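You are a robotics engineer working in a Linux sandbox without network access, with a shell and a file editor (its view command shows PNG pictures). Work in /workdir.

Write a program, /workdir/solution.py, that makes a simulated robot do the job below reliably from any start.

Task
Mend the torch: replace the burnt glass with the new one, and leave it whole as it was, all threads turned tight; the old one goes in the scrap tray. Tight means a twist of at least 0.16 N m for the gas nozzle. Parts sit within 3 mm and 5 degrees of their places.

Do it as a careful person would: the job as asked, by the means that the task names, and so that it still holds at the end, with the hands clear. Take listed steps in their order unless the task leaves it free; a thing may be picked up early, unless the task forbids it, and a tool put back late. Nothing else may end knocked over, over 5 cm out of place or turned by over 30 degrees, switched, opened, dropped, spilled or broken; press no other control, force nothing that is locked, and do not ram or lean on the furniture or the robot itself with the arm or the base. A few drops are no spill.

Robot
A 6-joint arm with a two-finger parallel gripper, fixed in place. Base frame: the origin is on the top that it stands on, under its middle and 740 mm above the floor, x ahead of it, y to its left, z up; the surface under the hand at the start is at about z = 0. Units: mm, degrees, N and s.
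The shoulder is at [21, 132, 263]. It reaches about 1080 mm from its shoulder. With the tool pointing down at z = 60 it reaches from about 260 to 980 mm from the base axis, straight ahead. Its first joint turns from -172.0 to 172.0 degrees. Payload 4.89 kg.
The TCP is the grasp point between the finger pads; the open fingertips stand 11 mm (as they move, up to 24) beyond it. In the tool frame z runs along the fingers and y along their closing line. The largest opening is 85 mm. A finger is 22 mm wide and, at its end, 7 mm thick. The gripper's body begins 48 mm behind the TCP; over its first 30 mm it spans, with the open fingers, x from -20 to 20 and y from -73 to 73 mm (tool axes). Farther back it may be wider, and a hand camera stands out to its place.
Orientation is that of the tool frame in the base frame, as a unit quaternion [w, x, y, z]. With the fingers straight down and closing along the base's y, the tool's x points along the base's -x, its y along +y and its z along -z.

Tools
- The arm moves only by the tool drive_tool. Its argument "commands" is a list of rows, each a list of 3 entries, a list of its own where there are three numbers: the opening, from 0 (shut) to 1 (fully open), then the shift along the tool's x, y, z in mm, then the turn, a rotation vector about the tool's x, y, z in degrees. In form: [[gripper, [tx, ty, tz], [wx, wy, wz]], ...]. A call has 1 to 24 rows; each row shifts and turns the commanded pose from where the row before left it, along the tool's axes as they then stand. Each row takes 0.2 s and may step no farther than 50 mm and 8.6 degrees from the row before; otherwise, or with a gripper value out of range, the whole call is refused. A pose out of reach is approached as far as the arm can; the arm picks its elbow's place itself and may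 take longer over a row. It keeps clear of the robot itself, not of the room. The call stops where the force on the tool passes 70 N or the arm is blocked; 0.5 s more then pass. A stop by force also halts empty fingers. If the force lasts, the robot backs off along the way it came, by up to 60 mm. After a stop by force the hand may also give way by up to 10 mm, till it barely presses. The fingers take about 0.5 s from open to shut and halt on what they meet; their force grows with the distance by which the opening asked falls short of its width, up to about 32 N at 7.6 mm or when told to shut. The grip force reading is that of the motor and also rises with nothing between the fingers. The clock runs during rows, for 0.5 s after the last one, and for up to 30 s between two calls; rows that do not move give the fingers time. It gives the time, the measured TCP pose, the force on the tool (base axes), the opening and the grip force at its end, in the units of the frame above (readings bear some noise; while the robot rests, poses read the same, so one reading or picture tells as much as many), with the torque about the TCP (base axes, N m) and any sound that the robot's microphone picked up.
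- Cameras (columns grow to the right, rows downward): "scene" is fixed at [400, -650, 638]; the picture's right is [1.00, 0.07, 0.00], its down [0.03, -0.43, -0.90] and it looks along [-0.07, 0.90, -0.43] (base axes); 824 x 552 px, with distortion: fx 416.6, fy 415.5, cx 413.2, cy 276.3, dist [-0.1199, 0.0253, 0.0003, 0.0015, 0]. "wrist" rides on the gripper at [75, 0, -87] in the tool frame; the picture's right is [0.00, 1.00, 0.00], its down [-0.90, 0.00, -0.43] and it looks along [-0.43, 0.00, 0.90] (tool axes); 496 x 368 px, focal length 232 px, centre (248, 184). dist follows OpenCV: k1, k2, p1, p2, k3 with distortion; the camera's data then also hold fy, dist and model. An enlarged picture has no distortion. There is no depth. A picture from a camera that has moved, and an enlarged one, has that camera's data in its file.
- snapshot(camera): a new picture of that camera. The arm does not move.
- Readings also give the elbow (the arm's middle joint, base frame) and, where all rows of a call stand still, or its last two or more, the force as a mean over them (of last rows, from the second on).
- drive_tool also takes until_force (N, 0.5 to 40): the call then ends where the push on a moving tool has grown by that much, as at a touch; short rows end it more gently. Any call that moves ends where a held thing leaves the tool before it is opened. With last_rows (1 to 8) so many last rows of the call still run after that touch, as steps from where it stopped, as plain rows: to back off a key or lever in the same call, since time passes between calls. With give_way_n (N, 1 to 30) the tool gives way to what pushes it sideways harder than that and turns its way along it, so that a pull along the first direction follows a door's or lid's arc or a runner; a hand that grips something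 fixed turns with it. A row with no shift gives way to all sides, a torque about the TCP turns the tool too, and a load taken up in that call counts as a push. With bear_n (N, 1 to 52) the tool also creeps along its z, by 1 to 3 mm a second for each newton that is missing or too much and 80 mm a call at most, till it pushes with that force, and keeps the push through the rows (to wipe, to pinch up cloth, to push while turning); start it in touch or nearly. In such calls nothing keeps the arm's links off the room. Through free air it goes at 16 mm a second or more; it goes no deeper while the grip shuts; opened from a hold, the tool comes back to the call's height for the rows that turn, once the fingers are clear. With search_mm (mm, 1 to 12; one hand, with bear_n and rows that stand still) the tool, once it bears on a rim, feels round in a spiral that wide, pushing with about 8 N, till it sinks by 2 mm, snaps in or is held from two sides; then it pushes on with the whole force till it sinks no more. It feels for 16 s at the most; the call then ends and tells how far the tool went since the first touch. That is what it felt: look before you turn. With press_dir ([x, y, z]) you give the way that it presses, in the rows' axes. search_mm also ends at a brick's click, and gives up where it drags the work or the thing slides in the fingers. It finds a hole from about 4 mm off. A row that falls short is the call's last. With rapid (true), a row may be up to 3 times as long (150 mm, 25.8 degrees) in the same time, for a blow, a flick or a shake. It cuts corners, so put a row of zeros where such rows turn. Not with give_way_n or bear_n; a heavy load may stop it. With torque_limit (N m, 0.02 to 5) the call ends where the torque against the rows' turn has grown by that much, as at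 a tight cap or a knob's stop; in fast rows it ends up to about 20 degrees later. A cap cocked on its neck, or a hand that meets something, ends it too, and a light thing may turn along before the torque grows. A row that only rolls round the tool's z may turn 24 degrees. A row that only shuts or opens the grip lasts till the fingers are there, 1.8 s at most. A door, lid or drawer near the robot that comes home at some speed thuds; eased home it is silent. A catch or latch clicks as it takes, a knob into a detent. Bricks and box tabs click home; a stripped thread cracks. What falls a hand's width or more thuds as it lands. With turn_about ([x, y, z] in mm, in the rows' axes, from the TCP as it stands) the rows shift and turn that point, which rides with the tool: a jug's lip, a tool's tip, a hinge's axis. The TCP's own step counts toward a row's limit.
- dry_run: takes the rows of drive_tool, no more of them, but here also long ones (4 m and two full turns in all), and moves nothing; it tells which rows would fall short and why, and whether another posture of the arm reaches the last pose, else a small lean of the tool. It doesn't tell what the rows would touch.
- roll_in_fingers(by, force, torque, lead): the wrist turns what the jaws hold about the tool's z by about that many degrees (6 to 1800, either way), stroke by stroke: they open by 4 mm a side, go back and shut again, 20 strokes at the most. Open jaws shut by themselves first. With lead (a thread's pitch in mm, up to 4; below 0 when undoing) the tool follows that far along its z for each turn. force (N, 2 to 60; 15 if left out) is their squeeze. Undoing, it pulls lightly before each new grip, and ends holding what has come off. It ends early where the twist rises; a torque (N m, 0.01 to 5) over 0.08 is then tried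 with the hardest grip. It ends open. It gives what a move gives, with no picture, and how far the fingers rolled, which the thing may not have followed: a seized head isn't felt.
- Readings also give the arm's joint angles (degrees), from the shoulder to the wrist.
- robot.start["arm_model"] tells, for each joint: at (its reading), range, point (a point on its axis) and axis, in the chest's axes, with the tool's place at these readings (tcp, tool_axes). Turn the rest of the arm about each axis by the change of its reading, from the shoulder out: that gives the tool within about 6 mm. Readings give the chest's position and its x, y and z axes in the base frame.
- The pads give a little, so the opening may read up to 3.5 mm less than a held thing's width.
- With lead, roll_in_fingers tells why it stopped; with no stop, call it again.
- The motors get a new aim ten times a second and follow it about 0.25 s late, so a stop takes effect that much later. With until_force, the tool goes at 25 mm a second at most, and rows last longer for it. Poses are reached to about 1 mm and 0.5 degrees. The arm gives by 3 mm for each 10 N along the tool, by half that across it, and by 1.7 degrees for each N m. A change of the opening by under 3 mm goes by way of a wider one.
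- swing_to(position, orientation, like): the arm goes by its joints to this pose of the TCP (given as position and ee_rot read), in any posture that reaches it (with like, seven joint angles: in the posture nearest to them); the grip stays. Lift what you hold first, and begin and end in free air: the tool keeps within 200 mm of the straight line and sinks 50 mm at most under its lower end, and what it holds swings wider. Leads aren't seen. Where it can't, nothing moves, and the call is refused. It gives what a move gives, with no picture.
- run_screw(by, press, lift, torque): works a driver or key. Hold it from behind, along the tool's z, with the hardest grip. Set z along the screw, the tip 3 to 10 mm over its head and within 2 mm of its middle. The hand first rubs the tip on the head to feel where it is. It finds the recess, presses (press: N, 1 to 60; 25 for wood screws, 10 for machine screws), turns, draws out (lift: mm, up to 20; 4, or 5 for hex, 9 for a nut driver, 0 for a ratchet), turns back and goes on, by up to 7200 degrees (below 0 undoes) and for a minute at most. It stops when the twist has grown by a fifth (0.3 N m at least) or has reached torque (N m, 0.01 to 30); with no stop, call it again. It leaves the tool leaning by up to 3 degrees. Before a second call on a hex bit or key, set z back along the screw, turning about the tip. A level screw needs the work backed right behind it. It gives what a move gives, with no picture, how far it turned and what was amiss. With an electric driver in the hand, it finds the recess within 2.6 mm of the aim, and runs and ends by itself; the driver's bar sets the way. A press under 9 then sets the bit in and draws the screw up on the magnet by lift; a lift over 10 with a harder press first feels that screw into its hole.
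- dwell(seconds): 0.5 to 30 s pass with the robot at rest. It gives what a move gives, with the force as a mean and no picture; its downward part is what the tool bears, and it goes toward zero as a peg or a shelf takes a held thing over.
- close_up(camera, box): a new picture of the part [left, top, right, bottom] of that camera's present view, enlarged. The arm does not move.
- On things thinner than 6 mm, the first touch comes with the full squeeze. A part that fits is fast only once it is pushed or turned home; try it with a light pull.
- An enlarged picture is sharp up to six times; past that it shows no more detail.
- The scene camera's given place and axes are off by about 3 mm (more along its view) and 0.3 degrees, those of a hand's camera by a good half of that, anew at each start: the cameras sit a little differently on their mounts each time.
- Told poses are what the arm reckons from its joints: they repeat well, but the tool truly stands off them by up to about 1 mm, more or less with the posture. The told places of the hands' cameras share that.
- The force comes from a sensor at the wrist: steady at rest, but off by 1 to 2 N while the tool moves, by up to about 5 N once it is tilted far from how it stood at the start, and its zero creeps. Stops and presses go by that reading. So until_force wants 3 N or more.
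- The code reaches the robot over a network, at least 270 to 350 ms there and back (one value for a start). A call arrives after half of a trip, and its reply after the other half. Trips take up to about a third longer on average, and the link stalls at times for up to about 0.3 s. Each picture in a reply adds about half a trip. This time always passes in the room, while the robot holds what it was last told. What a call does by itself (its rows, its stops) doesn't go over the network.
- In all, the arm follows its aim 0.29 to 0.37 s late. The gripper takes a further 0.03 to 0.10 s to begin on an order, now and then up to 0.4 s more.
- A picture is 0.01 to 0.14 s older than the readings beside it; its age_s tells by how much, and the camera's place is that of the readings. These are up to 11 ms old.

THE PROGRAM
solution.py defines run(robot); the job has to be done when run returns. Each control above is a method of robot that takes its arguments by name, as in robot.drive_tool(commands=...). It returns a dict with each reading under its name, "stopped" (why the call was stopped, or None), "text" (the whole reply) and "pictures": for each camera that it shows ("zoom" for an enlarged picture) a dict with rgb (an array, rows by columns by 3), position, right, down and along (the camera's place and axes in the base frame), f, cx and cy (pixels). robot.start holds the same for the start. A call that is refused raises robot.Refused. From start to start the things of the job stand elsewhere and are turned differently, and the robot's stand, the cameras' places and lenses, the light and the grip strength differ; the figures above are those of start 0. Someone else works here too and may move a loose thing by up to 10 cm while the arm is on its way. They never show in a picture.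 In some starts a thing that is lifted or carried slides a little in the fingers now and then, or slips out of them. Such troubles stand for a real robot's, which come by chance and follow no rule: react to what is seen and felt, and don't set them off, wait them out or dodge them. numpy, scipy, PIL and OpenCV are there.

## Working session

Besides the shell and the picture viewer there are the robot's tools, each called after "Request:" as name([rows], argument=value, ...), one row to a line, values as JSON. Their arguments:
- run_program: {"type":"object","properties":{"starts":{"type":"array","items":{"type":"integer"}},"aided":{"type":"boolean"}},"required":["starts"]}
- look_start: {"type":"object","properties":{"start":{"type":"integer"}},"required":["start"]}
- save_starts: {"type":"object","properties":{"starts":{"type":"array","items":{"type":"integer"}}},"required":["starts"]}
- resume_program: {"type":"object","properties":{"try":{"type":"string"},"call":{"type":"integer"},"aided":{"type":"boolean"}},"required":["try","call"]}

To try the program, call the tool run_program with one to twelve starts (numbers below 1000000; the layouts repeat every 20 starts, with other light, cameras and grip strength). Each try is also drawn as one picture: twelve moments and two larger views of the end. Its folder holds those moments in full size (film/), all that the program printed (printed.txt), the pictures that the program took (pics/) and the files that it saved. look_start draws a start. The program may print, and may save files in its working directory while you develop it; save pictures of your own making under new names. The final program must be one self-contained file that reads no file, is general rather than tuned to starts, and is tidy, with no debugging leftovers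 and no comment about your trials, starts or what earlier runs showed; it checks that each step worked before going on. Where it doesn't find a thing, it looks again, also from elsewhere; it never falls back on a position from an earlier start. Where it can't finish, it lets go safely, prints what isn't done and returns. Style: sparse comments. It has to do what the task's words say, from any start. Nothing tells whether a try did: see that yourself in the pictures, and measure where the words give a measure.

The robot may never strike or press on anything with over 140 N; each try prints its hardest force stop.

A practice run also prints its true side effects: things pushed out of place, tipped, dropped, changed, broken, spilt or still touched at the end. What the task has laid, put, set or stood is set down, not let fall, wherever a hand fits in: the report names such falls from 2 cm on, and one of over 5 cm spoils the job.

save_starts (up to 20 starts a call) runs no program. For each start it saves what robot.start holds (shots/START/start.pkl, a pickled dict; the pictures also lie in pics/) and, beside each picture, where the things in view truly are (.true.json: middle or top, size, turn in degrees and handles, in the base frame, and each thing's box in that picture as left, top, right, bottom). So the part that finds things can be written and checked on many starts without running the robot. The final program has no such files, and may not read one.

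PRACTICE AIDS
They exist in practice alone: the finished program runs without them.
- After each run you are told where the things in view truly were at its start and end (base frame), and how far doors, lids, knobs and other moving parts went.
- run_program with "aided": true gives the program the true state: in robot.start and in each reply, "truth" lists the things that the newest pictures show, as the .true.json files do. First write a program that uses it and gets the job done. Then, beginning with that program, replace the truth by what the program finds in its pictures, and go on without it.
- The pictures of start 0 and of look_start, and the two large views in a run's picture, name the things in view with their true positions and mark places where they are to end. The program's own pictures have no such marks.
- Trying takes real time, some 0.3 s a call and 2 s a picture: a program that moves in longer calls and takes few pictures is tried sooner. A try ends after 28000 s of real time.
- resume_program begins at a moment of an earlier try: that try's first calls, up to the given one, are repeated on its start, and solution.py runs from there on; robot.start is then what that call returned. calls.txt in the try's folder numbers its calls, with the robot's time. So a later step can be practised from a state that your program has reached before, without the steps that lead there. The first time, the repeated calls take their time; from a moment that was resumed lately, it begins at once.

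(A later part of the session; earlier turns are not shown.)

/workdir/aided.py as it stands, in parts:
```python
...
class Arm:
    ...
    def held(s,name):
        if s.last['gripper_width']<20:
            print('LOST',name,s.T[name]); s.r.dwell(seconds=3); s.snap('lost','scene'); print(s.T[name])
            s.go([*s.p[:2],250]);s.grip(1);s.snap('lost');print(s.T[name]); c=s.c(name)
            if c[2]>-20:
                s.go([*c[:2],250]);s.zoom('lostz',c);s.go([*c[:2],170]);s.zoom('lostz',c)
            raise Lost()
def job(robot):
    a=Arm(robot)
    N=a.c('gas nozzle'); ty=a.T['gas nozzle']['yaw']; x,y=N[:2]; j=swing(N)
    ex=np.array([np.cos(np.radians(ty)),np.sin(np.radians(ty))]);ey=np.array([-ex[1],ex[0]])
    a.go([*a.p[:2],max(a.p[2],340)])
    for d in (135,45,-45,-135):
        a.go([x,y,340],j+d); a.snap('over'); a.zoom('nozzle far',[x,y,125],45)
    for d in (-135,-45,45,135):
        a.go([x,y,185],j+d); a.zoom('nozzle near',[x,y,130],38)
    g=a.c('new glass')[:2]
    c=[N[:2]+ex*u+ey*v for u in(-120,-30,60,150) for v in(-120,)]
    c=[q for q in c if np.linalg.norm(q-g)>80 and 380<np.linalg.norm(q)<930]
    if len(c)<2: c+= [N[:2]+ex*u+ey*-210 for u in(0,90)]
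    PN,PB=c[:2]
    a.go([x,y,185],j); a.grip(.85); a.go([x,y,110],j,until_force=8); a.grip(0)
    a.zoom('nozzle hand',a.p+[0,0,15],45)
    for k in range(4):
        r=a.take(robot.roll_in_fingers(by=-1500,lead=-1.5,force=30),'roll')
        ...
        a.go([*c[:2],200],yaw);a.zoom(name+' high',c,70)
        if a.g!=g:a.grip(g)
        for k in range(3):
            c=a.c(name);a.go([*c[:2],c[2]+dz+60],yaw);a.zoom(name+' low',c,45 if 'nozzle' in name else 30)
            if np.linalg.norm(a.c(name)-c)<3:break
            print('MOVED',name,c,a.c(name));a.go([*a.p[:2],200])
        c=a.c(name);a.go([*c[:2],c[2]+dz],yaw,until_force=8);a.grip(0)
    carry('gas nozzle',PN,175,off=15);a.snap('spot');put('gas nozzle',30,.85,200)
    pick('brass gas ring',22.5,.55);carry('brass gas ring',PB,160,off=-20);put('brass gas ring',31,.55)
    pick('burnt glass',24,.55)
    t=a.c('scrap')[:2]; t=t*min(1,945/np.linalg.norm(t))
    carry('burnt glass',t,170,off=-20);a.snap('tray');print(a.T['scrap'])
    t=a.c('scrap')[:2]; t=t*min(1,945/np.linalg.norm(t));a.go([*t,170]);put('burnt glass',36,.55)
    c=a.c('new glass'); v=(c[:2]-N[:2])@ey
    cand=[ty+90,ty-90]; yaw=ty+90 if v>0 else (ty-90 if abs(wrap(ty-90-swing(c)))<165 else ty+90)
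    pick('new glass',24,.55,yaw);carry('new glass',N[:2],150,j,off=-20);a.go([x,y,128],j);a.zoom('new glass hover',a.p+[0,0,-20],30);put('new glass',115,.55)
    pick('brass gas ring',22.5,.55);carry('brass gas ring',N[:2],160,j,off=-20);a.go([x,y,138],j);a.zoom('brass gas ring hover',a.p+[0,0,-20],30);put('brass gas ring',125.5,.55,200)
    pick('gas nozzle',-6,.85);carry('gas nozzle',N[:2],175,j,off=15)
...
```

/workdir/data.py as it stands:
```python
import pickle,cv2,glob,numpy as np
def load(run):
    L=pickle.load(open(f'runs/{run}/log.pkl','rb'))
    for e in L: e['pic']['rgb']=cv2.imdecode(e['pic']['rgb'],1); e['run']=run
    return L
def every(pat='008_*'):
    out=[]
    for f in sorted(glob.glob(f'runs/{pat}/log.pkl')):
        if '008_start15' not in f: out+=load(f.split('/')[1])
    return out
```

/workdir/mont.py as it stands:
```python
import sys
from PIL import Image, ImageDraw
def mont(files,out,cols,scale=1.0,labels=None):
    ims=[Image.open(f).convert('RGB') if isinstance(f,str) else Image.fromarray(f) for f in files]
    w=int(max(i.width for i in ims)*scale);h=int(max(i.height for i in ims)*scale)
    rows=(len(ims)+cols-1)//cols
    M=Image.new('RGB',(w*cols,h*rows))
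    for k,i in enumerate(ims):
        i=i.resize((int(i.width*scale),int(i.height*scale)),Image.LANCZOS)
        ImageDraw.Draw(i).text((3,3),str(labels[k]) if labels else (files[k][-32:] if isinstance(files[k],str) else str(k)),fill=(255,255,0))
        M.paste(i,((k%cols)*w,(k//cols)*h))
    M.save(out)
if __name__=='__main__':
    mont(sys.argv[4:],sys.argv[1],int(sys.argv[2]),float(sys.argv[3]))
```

View /workdir/v/a.png

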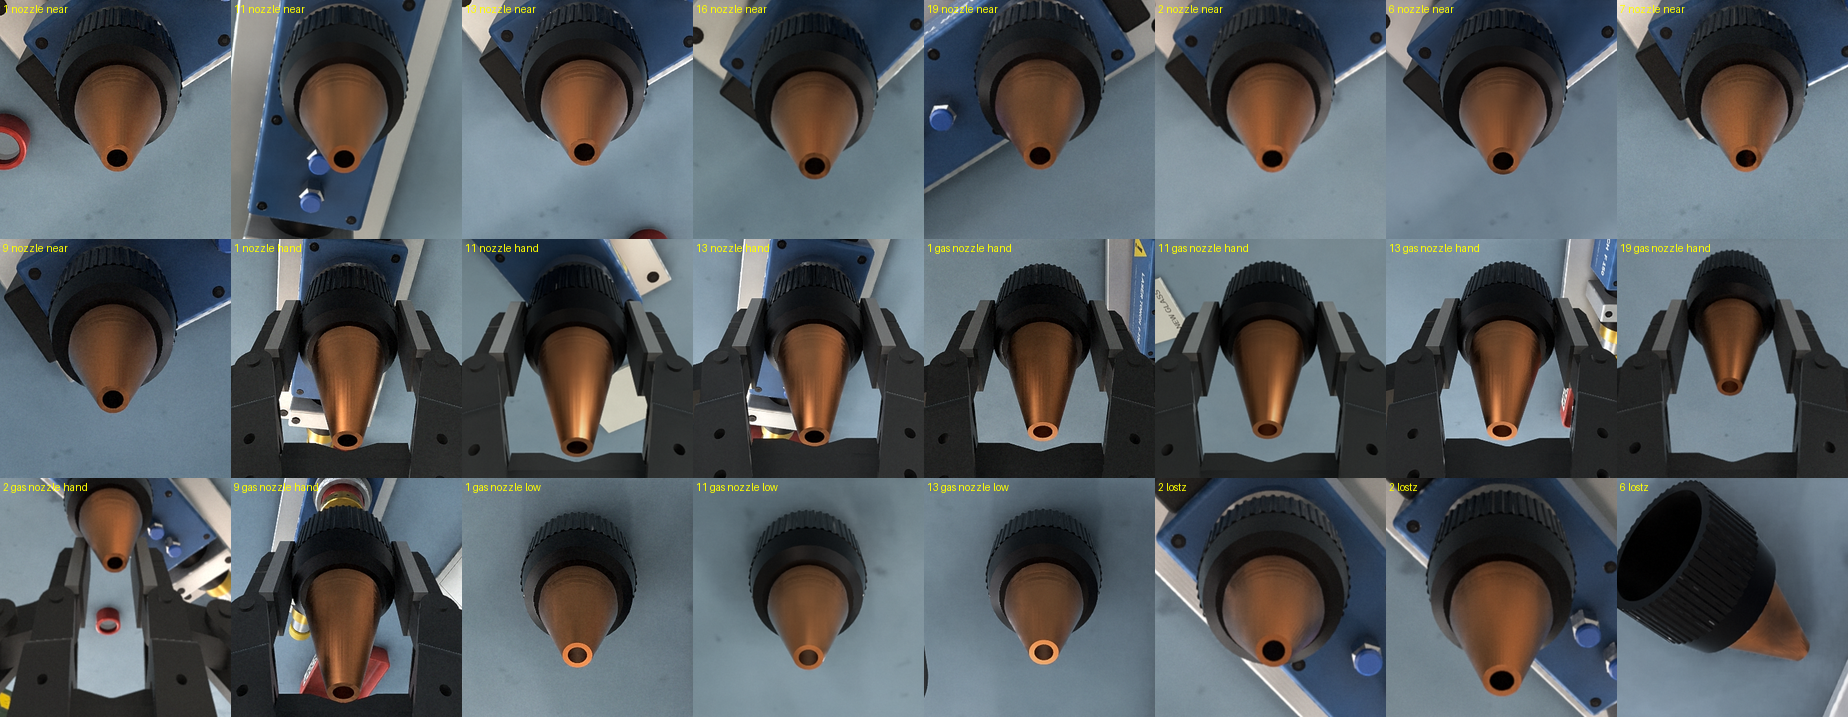

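View /workdir/v/b.png

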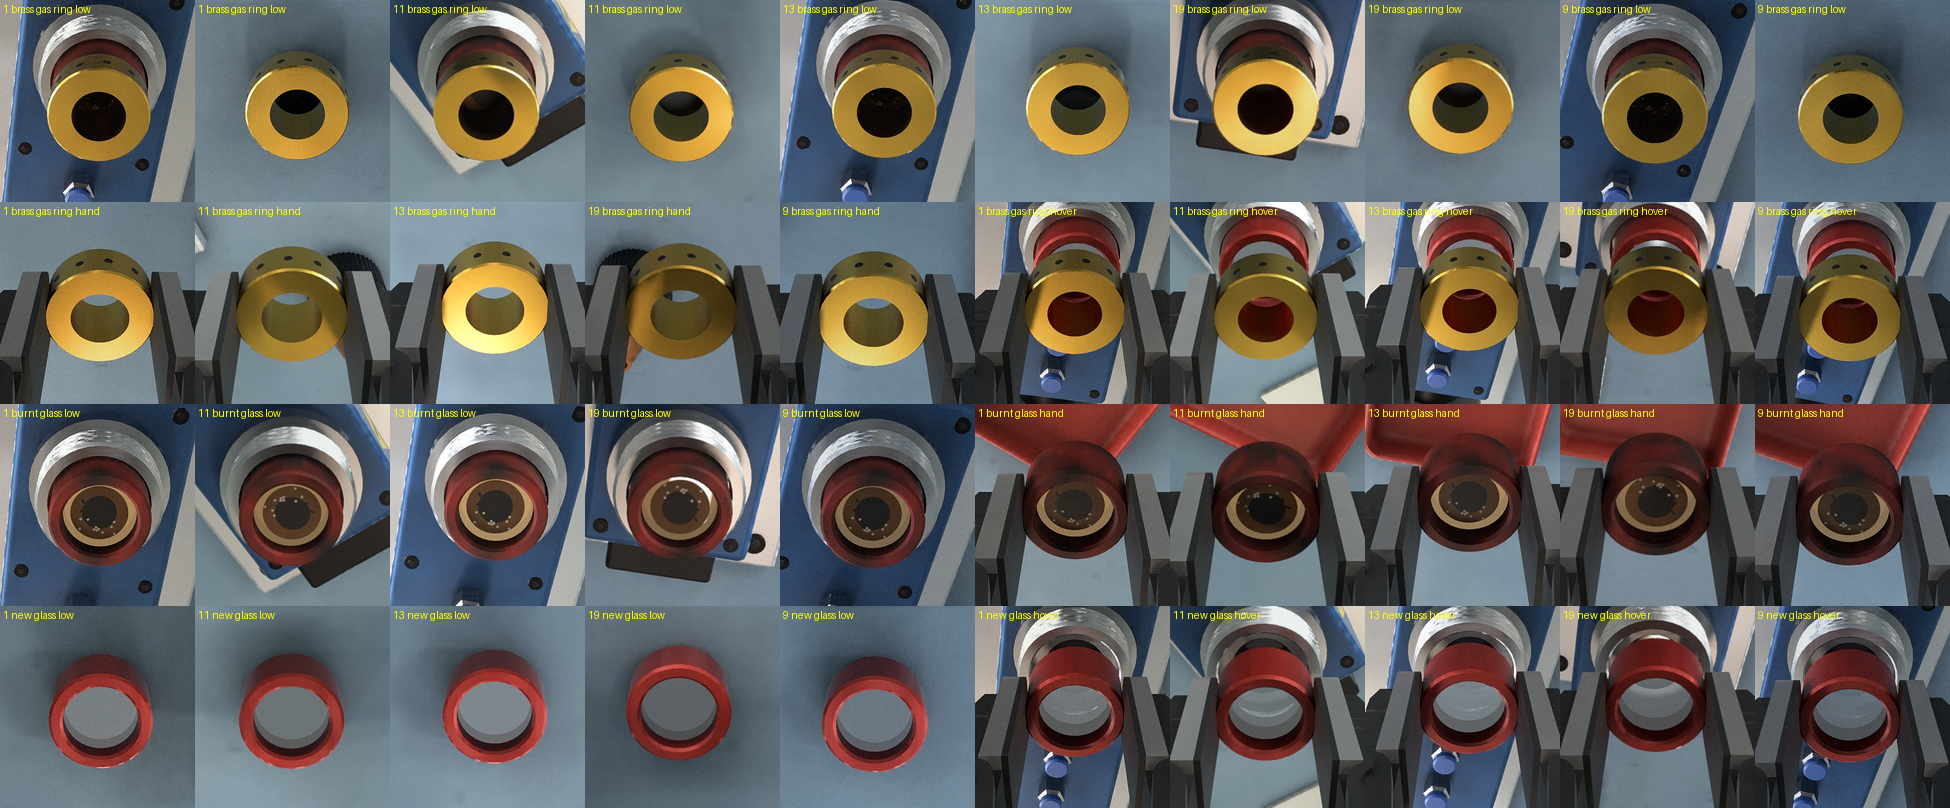

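```bash
cd /workdir; mkdir -p src; cat > src/00_base.py <<'E'
"""Replace the protective glass of the laser torch.

Base frame, mm and degrees. A part's pose is the middle of its foot and its axis.
"""
from collections import namedtuple

import cv2
import numpy as np
from scipy import ndimage
from scipy.optimize import least_squares
from scipy.spatial.transform import Rotation

UP = np.array([0.0, 0.0, 1.0])
STILL = [0.0, 0.0, 0.0]
Pose = namedtuple("Pose", "foot axis")


class Trouble(Exception):
    """The job can't go on."""


def unit(v):
    return v / np.maximum(np.linalg.norm(v, axis=-1, keepdims=True), 1e-9)


def turn(vector):
    return Rotation.from_rotvec(np.array(vector, float), degrees=True).as_matrix()


def turn_vector(matrix):
    return Rotation.from_matrix(matrix).as_rotvec(degrees=True)


def angle(a, b):
    return np.degrees(np.arccos(np.clip(unit(a) @ unit(b), -1, 1)))


def align(a, b):
    """The least rotation that takes direction a to b."""
    normal = np.cross(a, b)
    if np.linalg.norm(normal) < 1e-9:
        normal = np.cross(a, [1, 0.3, 0.1])
    return turn(unit(normal) * angle(a, b))


def wrap(degrees):
    return (degrees + 180) % 360 - 180


def heading(degrees):
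    return np.array([np.cos(np.radians(degrees)), np.sin(np.radians(degrees)), 0.0])


def at(point, z):
    return np.array([point[0], point[1], z], float)


def apart(a, b):
    return np.hypot(a[0] - b[0], a[1] - b[1])


def ramp(x, zero, one):
    return np.clip((x - zero) / (one - zero), 0, 1)


E
cat > src/10_view.py <<'E'
# ---------------------------------------------------------------- pictures

class View:
    """A picture with its camera; fix is a shift and a turn in the camera's axes."""

    def __init__(self, picture, fix=np.zeros(6)):
        self.picture = picture
        told = np.c_[picture["right"], picture["down"], picture["along"]]
        self.origin = picture["position"] + told @ fix[:3]
        self.axes = told @ turn(fix[3:])
        self.focal = np.array([picture["f"], picture.get("fy", picture["f"])])
        self.centre = np.array([picture["cx"], picture["cy"]]) - 0.5
        self.dist = np.array(picture.get("dist", np.zeros(5)), float)
        self.rgb = cv2.GaussianBlur(picture["rgb"].astype(np.float32), (0, 0), 0.7)
        self.size = np.array(self.rgb.shape[1::-1])
        self.colour = colour_maps(self.rgb)

    def project(self, points):
        local = (np.asarray(points, float) - self.origin) @ self.axes
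        flat = local[..., :2] / np.maximum(local[..., 2:], 1e-3)
        if self.dist.any():
            k1, k2, p1, p2, k3 = self.dist
            x, y = np.moveaxis(np.clip(flat, -3, 3), -1, 0)
            rr = x * x + y * y
            gain = 1 + rr * (k1 + rr * (k2 + rr * k3))
            flat = np.stack([x * gain + 2 * p1 * x * y + p2 * (rr + 2 * x * x),
                             y * gain + 2 * p2 * x * y + p1 * (rr + 2 * y * y)], -1)
        return np.clip(flat * self.focal + self.centre, -1e4, 1e4)

    def rays(self, pixels):
        flat = (np.asarray(pixels, float) - self.centre) / self.focal
        if self.dist.any():
            flat = cv2.undistortPoints(flat.reshape(-1, 1, 2), np.eye(3), self.dist).reshape(flat.shape)
        return unit(np.concatenate([flat, np.ones_like(flat[..., :1])], -1)) @ self.axes.T

    def on_plane(self, pixels, z):
        rays = self.rays(pixels)
        return self.origin + rays * (z - self.origin[2]) / np.minimum(rays[..., 2:], -1e-3)

    def shows(self, pixels, margin=0):
        return ((pixels >= margin) & (pixels <= self.size - 1 - margin)).all(-1)

    def mm_per_pixel(self, point):
        return (point - self.origin) @ self.axes[:, 2] / self.focal[0]


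def sample(image, pixels):
    """The image at a two-dimensional array of pixels; zero outside."""
    return cv2.remap(image, pixels.astype(np.float32), None, cv2.INTER_LINEAR)


def colour_maps(rgb):
    """For each material, how well each pixel matches it (0 to 1)."""
    hue, sat, value = cv2.split(cv2.cvtColor(rgb, cv2.COLOR_RGB2HSV))
    hue = wrap(hue - 120) + 120
    sat = sat * value / (value + 12)
    bright = max(np.percentile(value[::4, ::4], 70), 70)

    def band(low, high, soft):
        return ramp(hue, low - soft, low + soft) * ramp(hue, high + soft, high - soft)

    maps = {
        "red": band(-30, 13, 4) * ramp(sat, 0.15, 0.4),
        "copper": band(11, 34, 3) * ramp(sat, 0.15, 0.4),
        "brass": band(32, 75, 3) * ramp(sat, 0.12, 0.35),
        "tan": band(17, 45, 4) * ramp(sat, 0.2, 0.4),
        "blue": band(195, 245, 6) * ramp(sat, 0.4, 0.52),
        "table": band(172, 240, 8) * ramp(sat, 0.04, 0.09) * ramp(sat, 0.5, 0.42)
        * ramp(value / bright, 0.3, 0.45),
        "pale": ramp(sat, 0.22, 0.14) * (1 - band(172, 240, 8) * ramp(sat, 0.05, 0.11))
        * ramp(value / bright, 0.55, 0.8),
        "black": ramp(value / bright, 0.62, 0.35) * ramp(sat * value, 35, 20),
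    }
    shade = 1.5 * np.log(value + 10)
    maps["brass bore"] = maps["brass"] - shade
    maps["copper bore"] = maps["copper"] - shade
    maps["clear"] = np.zeros_like(value)
    return {name: image.astype(np.float32) for name, image in maps.items()}


E
cat > src/20_parts.py <<'E'
# ---------------------------------------------------------------- round parts

Fit = namedtuple("Fit", "pose edges area")


class Part:
    """A solid of revolution. Each line of its profile runs through (radius, height,
    material from there on); grip is the height of the TCP over its foot when held."""

    def __init__(self, name, colour, grip, *lines):
        self.name, self.colour, self.grip = name, colour, grip
        self.materials = ["clear"] + sorted({p[2] for line in lines for p in line} - {"clear"})
        self.faces = [(*a[:2], *b[:2], self.materials.index(a[2]))
                      for line in lines for a, b in zip(line, line[1:])]
        self.rims = sorted({p[:2] for line in lines for p in line if p[0] > 0})
        self.radius = max(r for r, _ in self.rims)
        self.height = max(z for _, z in self.rims)

    def middle(self, pose):
        return pose.foot + pose.axis * self.height / 2

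    def posed(self, middle, axis):
        return Pose(middle - axis * self.height / 2, axis)

    def lowest(self, pose):
        lean = np.hypot(*pose.axis[:2])
        return pose.foot[2] + min(z * pose.axis[2] - r * lean for r, z in self.rims)

    def cast(self, view, pose, pixels):
        """The material that each pixel's ray meets first."""
        frame = align(UP, pose.axis)
        o = (view.origin - pose.foot) @ frame
        d = view.rays(pixels) @ frame
        nearest = np.full(d.shape[:-1], np.inf)
        found = np.zeros(d.shape[:-1], int)
        with np.errstate(all="ignore"):
            for r0, z0, r1, z1, material in self.faces:
                if z0 == z1:
                    t = (z0 - o[2]) / d[..., 2]
                    r = np.hypot(o[0] + t * d[..., 0], o[1] + t * d[..., 1])
                    hits = [(t, (r - r0) * (r - r1) <= 0)]
                else:
                    k = (r1 - r0) / (z1 - z0)
                    q = r0 + k * (o[2] - z0)
                    a = d[..., 0] ** 2 + d[..., 1] ** 2 - (k * d[..., 2]) ** 2
                    b = d[..., :2] @ o[:2] - k * q * d[..., 2]
                    root = np.sqrt(b * b - a * (o[:2] @ o[:2] - q * q))
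                    hits = [(t, (o[2] + t * d[..., 2] - z0) * (o[2] + t * d[..., 2] - z1) <= 0)
                            for t in ((-b - root) / a, (-b + root) / a)]
                for t, within in hits:
                    first = within & (t > 0) & (t < nearest)
                    nearest[first], found[first] = t[first], material
        return found

    def outline(self, view, pose):
        """Where the picture should change material: points, image normals, both materials."""
        frame = align(UP, pose.axis)
        eye = (view.origin - pose.foot) @ frame
        points, tangents = [], []
        for r, z in self.rims:
            a = np.linspace(0, 2 * np.pi, int(30 + 3 * r), endpoint=False)
            points.append(np.c_[r * np.cos(a), r * np.sin(a), z + 0 * a])
            tangents.append(np.c_[-np.sin(a), np.cos(a), 0 * a])
        for r0, z0, r1, z1, _ in self.faces:
            if abs(z1 - z0) < 3:
                continue
            grazing = (r0 + (r1 - r0) / (z1 - z0) * (eye[2] - z0)) / max(np.hypot(*eye[:2]), 1e-6)
            for side in (-1, 1) if abs(grazing) < 1 else ():
                out = heading(np.degrees(np.arctan2(eye[1], eye[0]) + side * np.arccos(grazing)))
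                a, b = r0 * out + z0 * UP, r1 * out + z1 * UP
                t = np.linspace(0.08, 0.92, int(abs(z1 - z0) / 2))[:, None]
                points.append(a + t * (b - a))
                tangents.append(unit(b - a) + 0 * t)
        points = pose.foot + np.vstack(points) @ frame.T
        pixels = view.project(points)
        along = unit(view.project(points + 0.05 * np.vstack(tangents) @ frame.T) - pixels)
        normals = along[:, ::-1] * [1, -1]
        hair = 0.06 / view.mm_per_pixel(self.middle(pose))
        behind, ahead = self.cast(view, pose, pixels + np.array([-hair, hair])[:, None, None] * normals)
        keep = (behind != ahead) & view.shows(pixels, 4)
        return points[keep], normals[keep], behind[keep], ahead[keep]

    def edges(self, view, pose, reach):
        """Outline points, their normals, the nearby edges' pixels and whether each was seen."""
        points, normals, behind, ahead = self.outline(view, pose)
        if len(points) < 12:
            return points, normals, normals, np.zeros(len(points), bool)
        pixels = view.project(points)
        steps = np.arange(-np.ceil(reach) - 3, np.ceil(reach) + 3.1, 0.5)
        lines = pixels[:, None] + steps[:, None] * normals[:, None]
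        maps = np.array([sample(view.colour[m], lines) for m in self.materials])
        index = np.arange(len(points))
        match = maps[behind, index] - maps[ahead, index]
        change = np.clip(match[:, 1:-9] - match[:, 9:-1], 0, 1)
        rgb = sample(view.rgb, lines)
        contrast = np.linalg.norm(rgb[:, 3:-7] - rgb[:, 7:-3], axis=-1)
        steps = steps[5:-5]
        score = contrast * ramp(change, 0.1, 0.5) * np.exp(-0.5 * (steps / reach) ** 2)
        best = np.clip(score.argmax(1), 1, len(steps) - 2)
        for _ in range(2):
            uphill = np.array([contrast[index, best + k] for k in (-1, 0, 1)]).argmax(0) - 1
            best = np.clip(best + uphill, 1, len(steps) - 2)
        a, b, c = (contrast[index, best + k] for k in (-1, 0, 1))
        shift = steps[best] + 0.5 * np.clip((a - c) / np.minimum(2 * (a - 2 * b + c), -1e-6), -1, 1)
        return points, normals, pixels + shift[:, None] * normals, score.max(1) > 4

    def fit(self, view, pose, within=3.0, trust=(30, 30, 30), lean=20.0):
        """Pull the pose onto the picture's edges; trust (mm) and lean (degrees) say how far
        the given pose may be off, within how far off its outline may look (mm)."""
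        start, start_axis = self.middle(pose), pose.axis
        middle, axis = start, start_axis
        scale = view.mm_per_pixel(middle)
        prior = 1 / np.r_[trust, [lean] * 3] ** 2
        share = 0.0
        for reach in np.maximum(np.array([1, 0.7, 0.45, 0.3, 0.15, 0.1]) * within / scale, 2):
            points, normals, targets, seen = self.edges(view, self.posed(middle, axis), reach)
            if seen.sum() < 12:
                return Fit(self.posed(middle, axis), 0.0, 0.0)
            points, normals, targets = points[seen], normals[seen], targets[seen]
            for _ in range(4):
                pixels = view.project(points)
                miss = ((targets - pixels) * normals).sum(1)
                slope = np.stack([((view.project(points + 0.01 * e) - pixels) * normals).sum(1) * 100
                                  for e in np.eye(3)], 1)
                slope = np.c_[slope, np.radians(np.cross(points - middle, slope))]
                weight = 0.5 / (1 + (miss / (0.35 * reach)) ** 2) ** 2
                drift = np.r_[middle - start, turn_vector(align(start_axis, axis))]
                normal = (slope.T * weight) @ slope + np.diag(prior)
                normal[3:, 3:] += 10 * np.outer(axis, axis)
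                step = np.linalg.solve(normal, (slope.T * weight) @ miss - prior * drift)
                points = (points - middle) @ turn(step[3:]).T + middle + step[:3]
                middle, axis = middle + step[:3], turn(step[3:]) @ axis
            share = (np.abs(miss) < max(1.2, 0.3 / scale)).sum() / len(seen)
        pose = self.posed(middle, axis)
        return Fit(pose, share, self.overlap(view, pose))

    def overlap(self, view, pose):
        """The share of the part's coloured faces that has that colour in the picture."""
        middle = self.middle(pose)
        half = np.hypot(self.radius, self.height / 2) / view.mm_per_pixel(middle)
        grid = np.linspace(-half, half, 36)
        pixels = view.project(middle) + np.stack(np.meshgrid(grid, grid), -1)
        own = self.cast(view, pose, pixels) == self.materials.index(self.colour)
        return float(sample(view.colour[self.colour], pixels)[own].sum() / max(own.sum(), 1))


E
cat > src/25_shapes.py <<'E'
def glass(name):
    return Part(name, "red", 24.0,
                [(11.2, 0, "red"), (14, 0, "red"), (15, 1, "red"), (15, 17, "red"), (14, 18, "red"),
                 (11.2, 18, "red"), (11.2, 12, "clear"), (0, 12, "clear")],
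                [(11.2, 0, "red"), (11.2, 6, "clear"), (0, 6, "clear")])


NEW_GLASS, BURNT_GLASS = glass("new glass"), glass("burnt glass")
GAS_RING = Part("brass gas ring", "brass", 31.0,
                [(8, 0, "brass"), (10.8, 0, "brass"), (10.8, 5.5, "brass"), (15, 5.5, "brass"),
                 (15, 17, "brass"), (14.5, 17.5, "brass"), (8, 17.5, "brass bore"), (8, 0, "clear")])
NOZZLE = Part("gas nozzle", "copper", 30.0,
              [(0, 30, "black"), (20, 30, "black"), (20, 0, "black"), (23.5, 0, "black"), (23.5, 22, "black"), (19.5, 35, "black"),
               (14.5, 35, "copper"), (14, 43, "copper"), (4, 72, "copper"), (2.5, 72, "copper bore"),
               (2.5, 60, "copper bore"), (0, 60, "clear")])


E
cat > dev.py <<'E'
import glob
exec(''.join(open(f).read() for f in sorted(glob.glob('/workdir/src/*.py'))))
from data import load,every
from mont import mont
PARTS={'new glass':NEW_GLASS,'burnt glass':BURNT_GLASS,'brass gas ring':GAS_RING,'gas nozzle':NOZZLE}
NOM_P=np.array([75,0,-87.]);s_=0.4305;c_=np.sqrt(1-s_**2);NOM_R=np.c_[[0,1,0],[-c_,0,-s_],[-s_,0,c_]]
def draw(view,part,pose,k=2,crop=True,edges=True):
    im=cv2.resize(view.picture['rgb'],None,fx=k,fy=k,interpolation=cv2.INTER_CUBIC)
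    P,n,t,seen=part.edges(view,pose,3)
    for q,s in zip(view.project(P),seen): cv2.circle(im,tuple(((q+.5)*k-.5).round().astype(int).tolist()),1,(0,255,0) if s else (255,0,255),-1)
    return im[:,70*k:426*k] if crop else im
def truepose(e,name):
    t=e['truth'][name];return PARTS[name].posed(np.array(t['centre'],float),UP)
E
cat > t1.py <<'E'
from dev import *
D=every()
FIX={}
for run in sorted({e['run'] for e in D}):
    S=[e for e in D if e['run']==run and e['tag'] in('nozzle far','nozzle near')]
    obs=[];N=np.array(S[0]['truth']['gas nozzle']['centre'])+[0,0,36]
    for e in S:
        v=View(e['pic']);q=v.project(N);r=2.5/v.mm_per_pixel(N)
        val=v.rgb.max(2);yy,xx=np.mgrid[:368,:496]
        sm=cv2.GaussianBlur(val,(0,0),r*.6)-cv2.GaussianBlur(v.rgb[...,0],(0,0),r*1.6)*.7;sm[np.hypot(xx-q[0],yy-q[1])>r*2]=1e3
        q=np.array(np.unravel_index(sm.argmin(),sm.shape)[::-1],float)
        for k in range(5):
            m=np.hypot(xx-q[0],yy-q[1])<r*1.3;lo,hi=np.percentile(val[m],[10,85])
            w=m*ramp(val,lo+(hi-lo)*.6,lo+(hi-lo)*.3);q=np.array([(w*xx).sum(),(w*yy).sum()])/w.sum()
        obs.append((e,q))
    def res(x):
        out=[]
        for e,q in obs:
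            p=e['pic'];T=np.c_[p['right'],p['down'],p['along']];l=(np.r_[x[6:],152]-p['position']-T@x[:3])@(T@turn(x[3:6]))
            out+=list((l[:2]/l[2]*p['f']+[p['cx']-.5,p['cy']-.5]-q)*l[2]/p['f']/.15)
        return np.r_[out,x[:3]/1.2,x[3:6]/.2]
    r=least_squares(res,np.r_[np.zeros(6),N[:2]]);x=r.x;FIX[run]=x
    mp=np.mean([e['R'].T@(View(e['pic'],x[:6]).origin-e['p']) for e in S],0);ma=np.mean([e['R'].T@View(e['pic'],x[:6]).axes for e in S],0)
    print(run,np.round(x[:6],2),np.round(x[6:]-N[:2],2),'rms',np.round(r.fun[:16].std()*.15,3),'mount',np.round(mp,2),np.round(ma[:,2],4))
import pickle;pickle.dump(FIX,open('fix.pkl','wb'))
ims=[]
for tag,name in(('nozzle near','gas nozzle'),('gas nozzle low','gas nozzle'),('new glass low','new glass'),('brass gas ring put','brass gas ring')):
    e=[e for e in D if e['tag']==tag][0];v=View(e['pic'],FIX[e['run']][:6]);f=PARTS[name].fit(v,truepose(e,name),trust=(5,5,.3),lean=.1);print(f)
    ims.append(draw(v,PARTS[name],f.pose)[:,100:-100])
mont(ims,'v/a.png',4)
E
python3 t1.py
```

```text
008_start1 [ 1.18  0.1  -0.33  0.08 -0.08 -0.07] [0.54 1.48] rms 0.152 mount [ 75.08   1.1  -87.36] [-0.4291 -0.0011  0.9033]
008_start11 [-0.42 -0.88  0.34 -0.01  0.08  0.06] [-0.68 -1.25] rms 0.056 mount [ 75.67  -0.47 -86.44] [-0.4301  0.0014  0.9028]
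008_start13 [-0.6   0.95 -0.44  0.06  0.14  0.1 ] [-0.07  1.36] rms 0.147 mount [ 74.43  -0.68 -87.8 ] [-0.4294  0.0023  0.9031]
008_start16 [ 0.32 -2.06  0.32  0.15  0.07 -0.01] [0.17 1.11] rms 0.242 mount [ 76.8    0.34 -85.97] [-4.278e-01  8.000e-04  9.039e-01]
008_start19 [-0.35 -0.63  1.07 -0.17  0.04  0.03] [-1.56 -1.12] rms 0.103 mount [ 75.17  -0.32 -85.75] [-4.327e-01  4.000e-04  9.015e-01]
008_start2 [-0.49 -0.86  0.48 -0.04 -0.09 -0.05] [ 0.69 -1.34] rms 0.126 mount [ 75.72  -0.56 -86.1 ] [-0.4308 -0.0013  0.9024]
008_start6 [ 0.04 -0.06  0.15 -0.03 -0.06 -0.03] [1.06 0.41] rms 0.086 mount [ 7.502e+01 -2.000e-02 -8.691e+01] [-4.304e-01 -5.000e-04  9.026e-01]
008_start7 [-1.82 -0.37 -0.48  0.19 -0.02  0.06] [-0.77  1.67] rms 0.132 mount [ 75.59  -1.75 -87.15] [-4.273e-01 -2.000e-04  9.041e-01]
008_start9 [-0.21 -0.99  1.13 -0.17 -0.02  0.01] [ 1.13 -1.73] rms 0.11 mount [ 75.45  -0.16 -85.46] [-4.331e-01 -3.000e-04  9.013e-01]
Fit(pose=Pose(foot=array([469.86655568, 205.84650765,  80.00780331]), axis=array([1.30074618e-04, 4.84614524e-04, 9.99999874e-01])), edges=np.float64(0.42592592592592593), area=0.8731325589693509)
Fit(pose=Pose(foot=array([4.41531001e+02, 8.60982593e+01, 2.17418850e-01]), axis=array([ 4.09555812e-04, -2.95350251e-04,  9.99999873e-01])), edges=np.float64(0.4774436090225564), area=0.8722394024884259)
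Fit(pose=Pose(foot=array([ 3.67543828e+02,  1.84813409e+02, -2.35556050e-01]), axis=array([-3.57796096e-05,  1.16765221e-05,  9.99999999e-01])), edges=np.float64(0.8910256410256411), area=0.9235584754070253)
Fit(pose=Pose(foot=array([ 5.30130415e+02,  8.71768122e+01, -1.59143321e-01]), axis=array([4.33215146e-05, 4.49932058e-06, 9.99999999e-01])), edges=np.float64(0.7485029940119761), area=0.9038475502725583)
```

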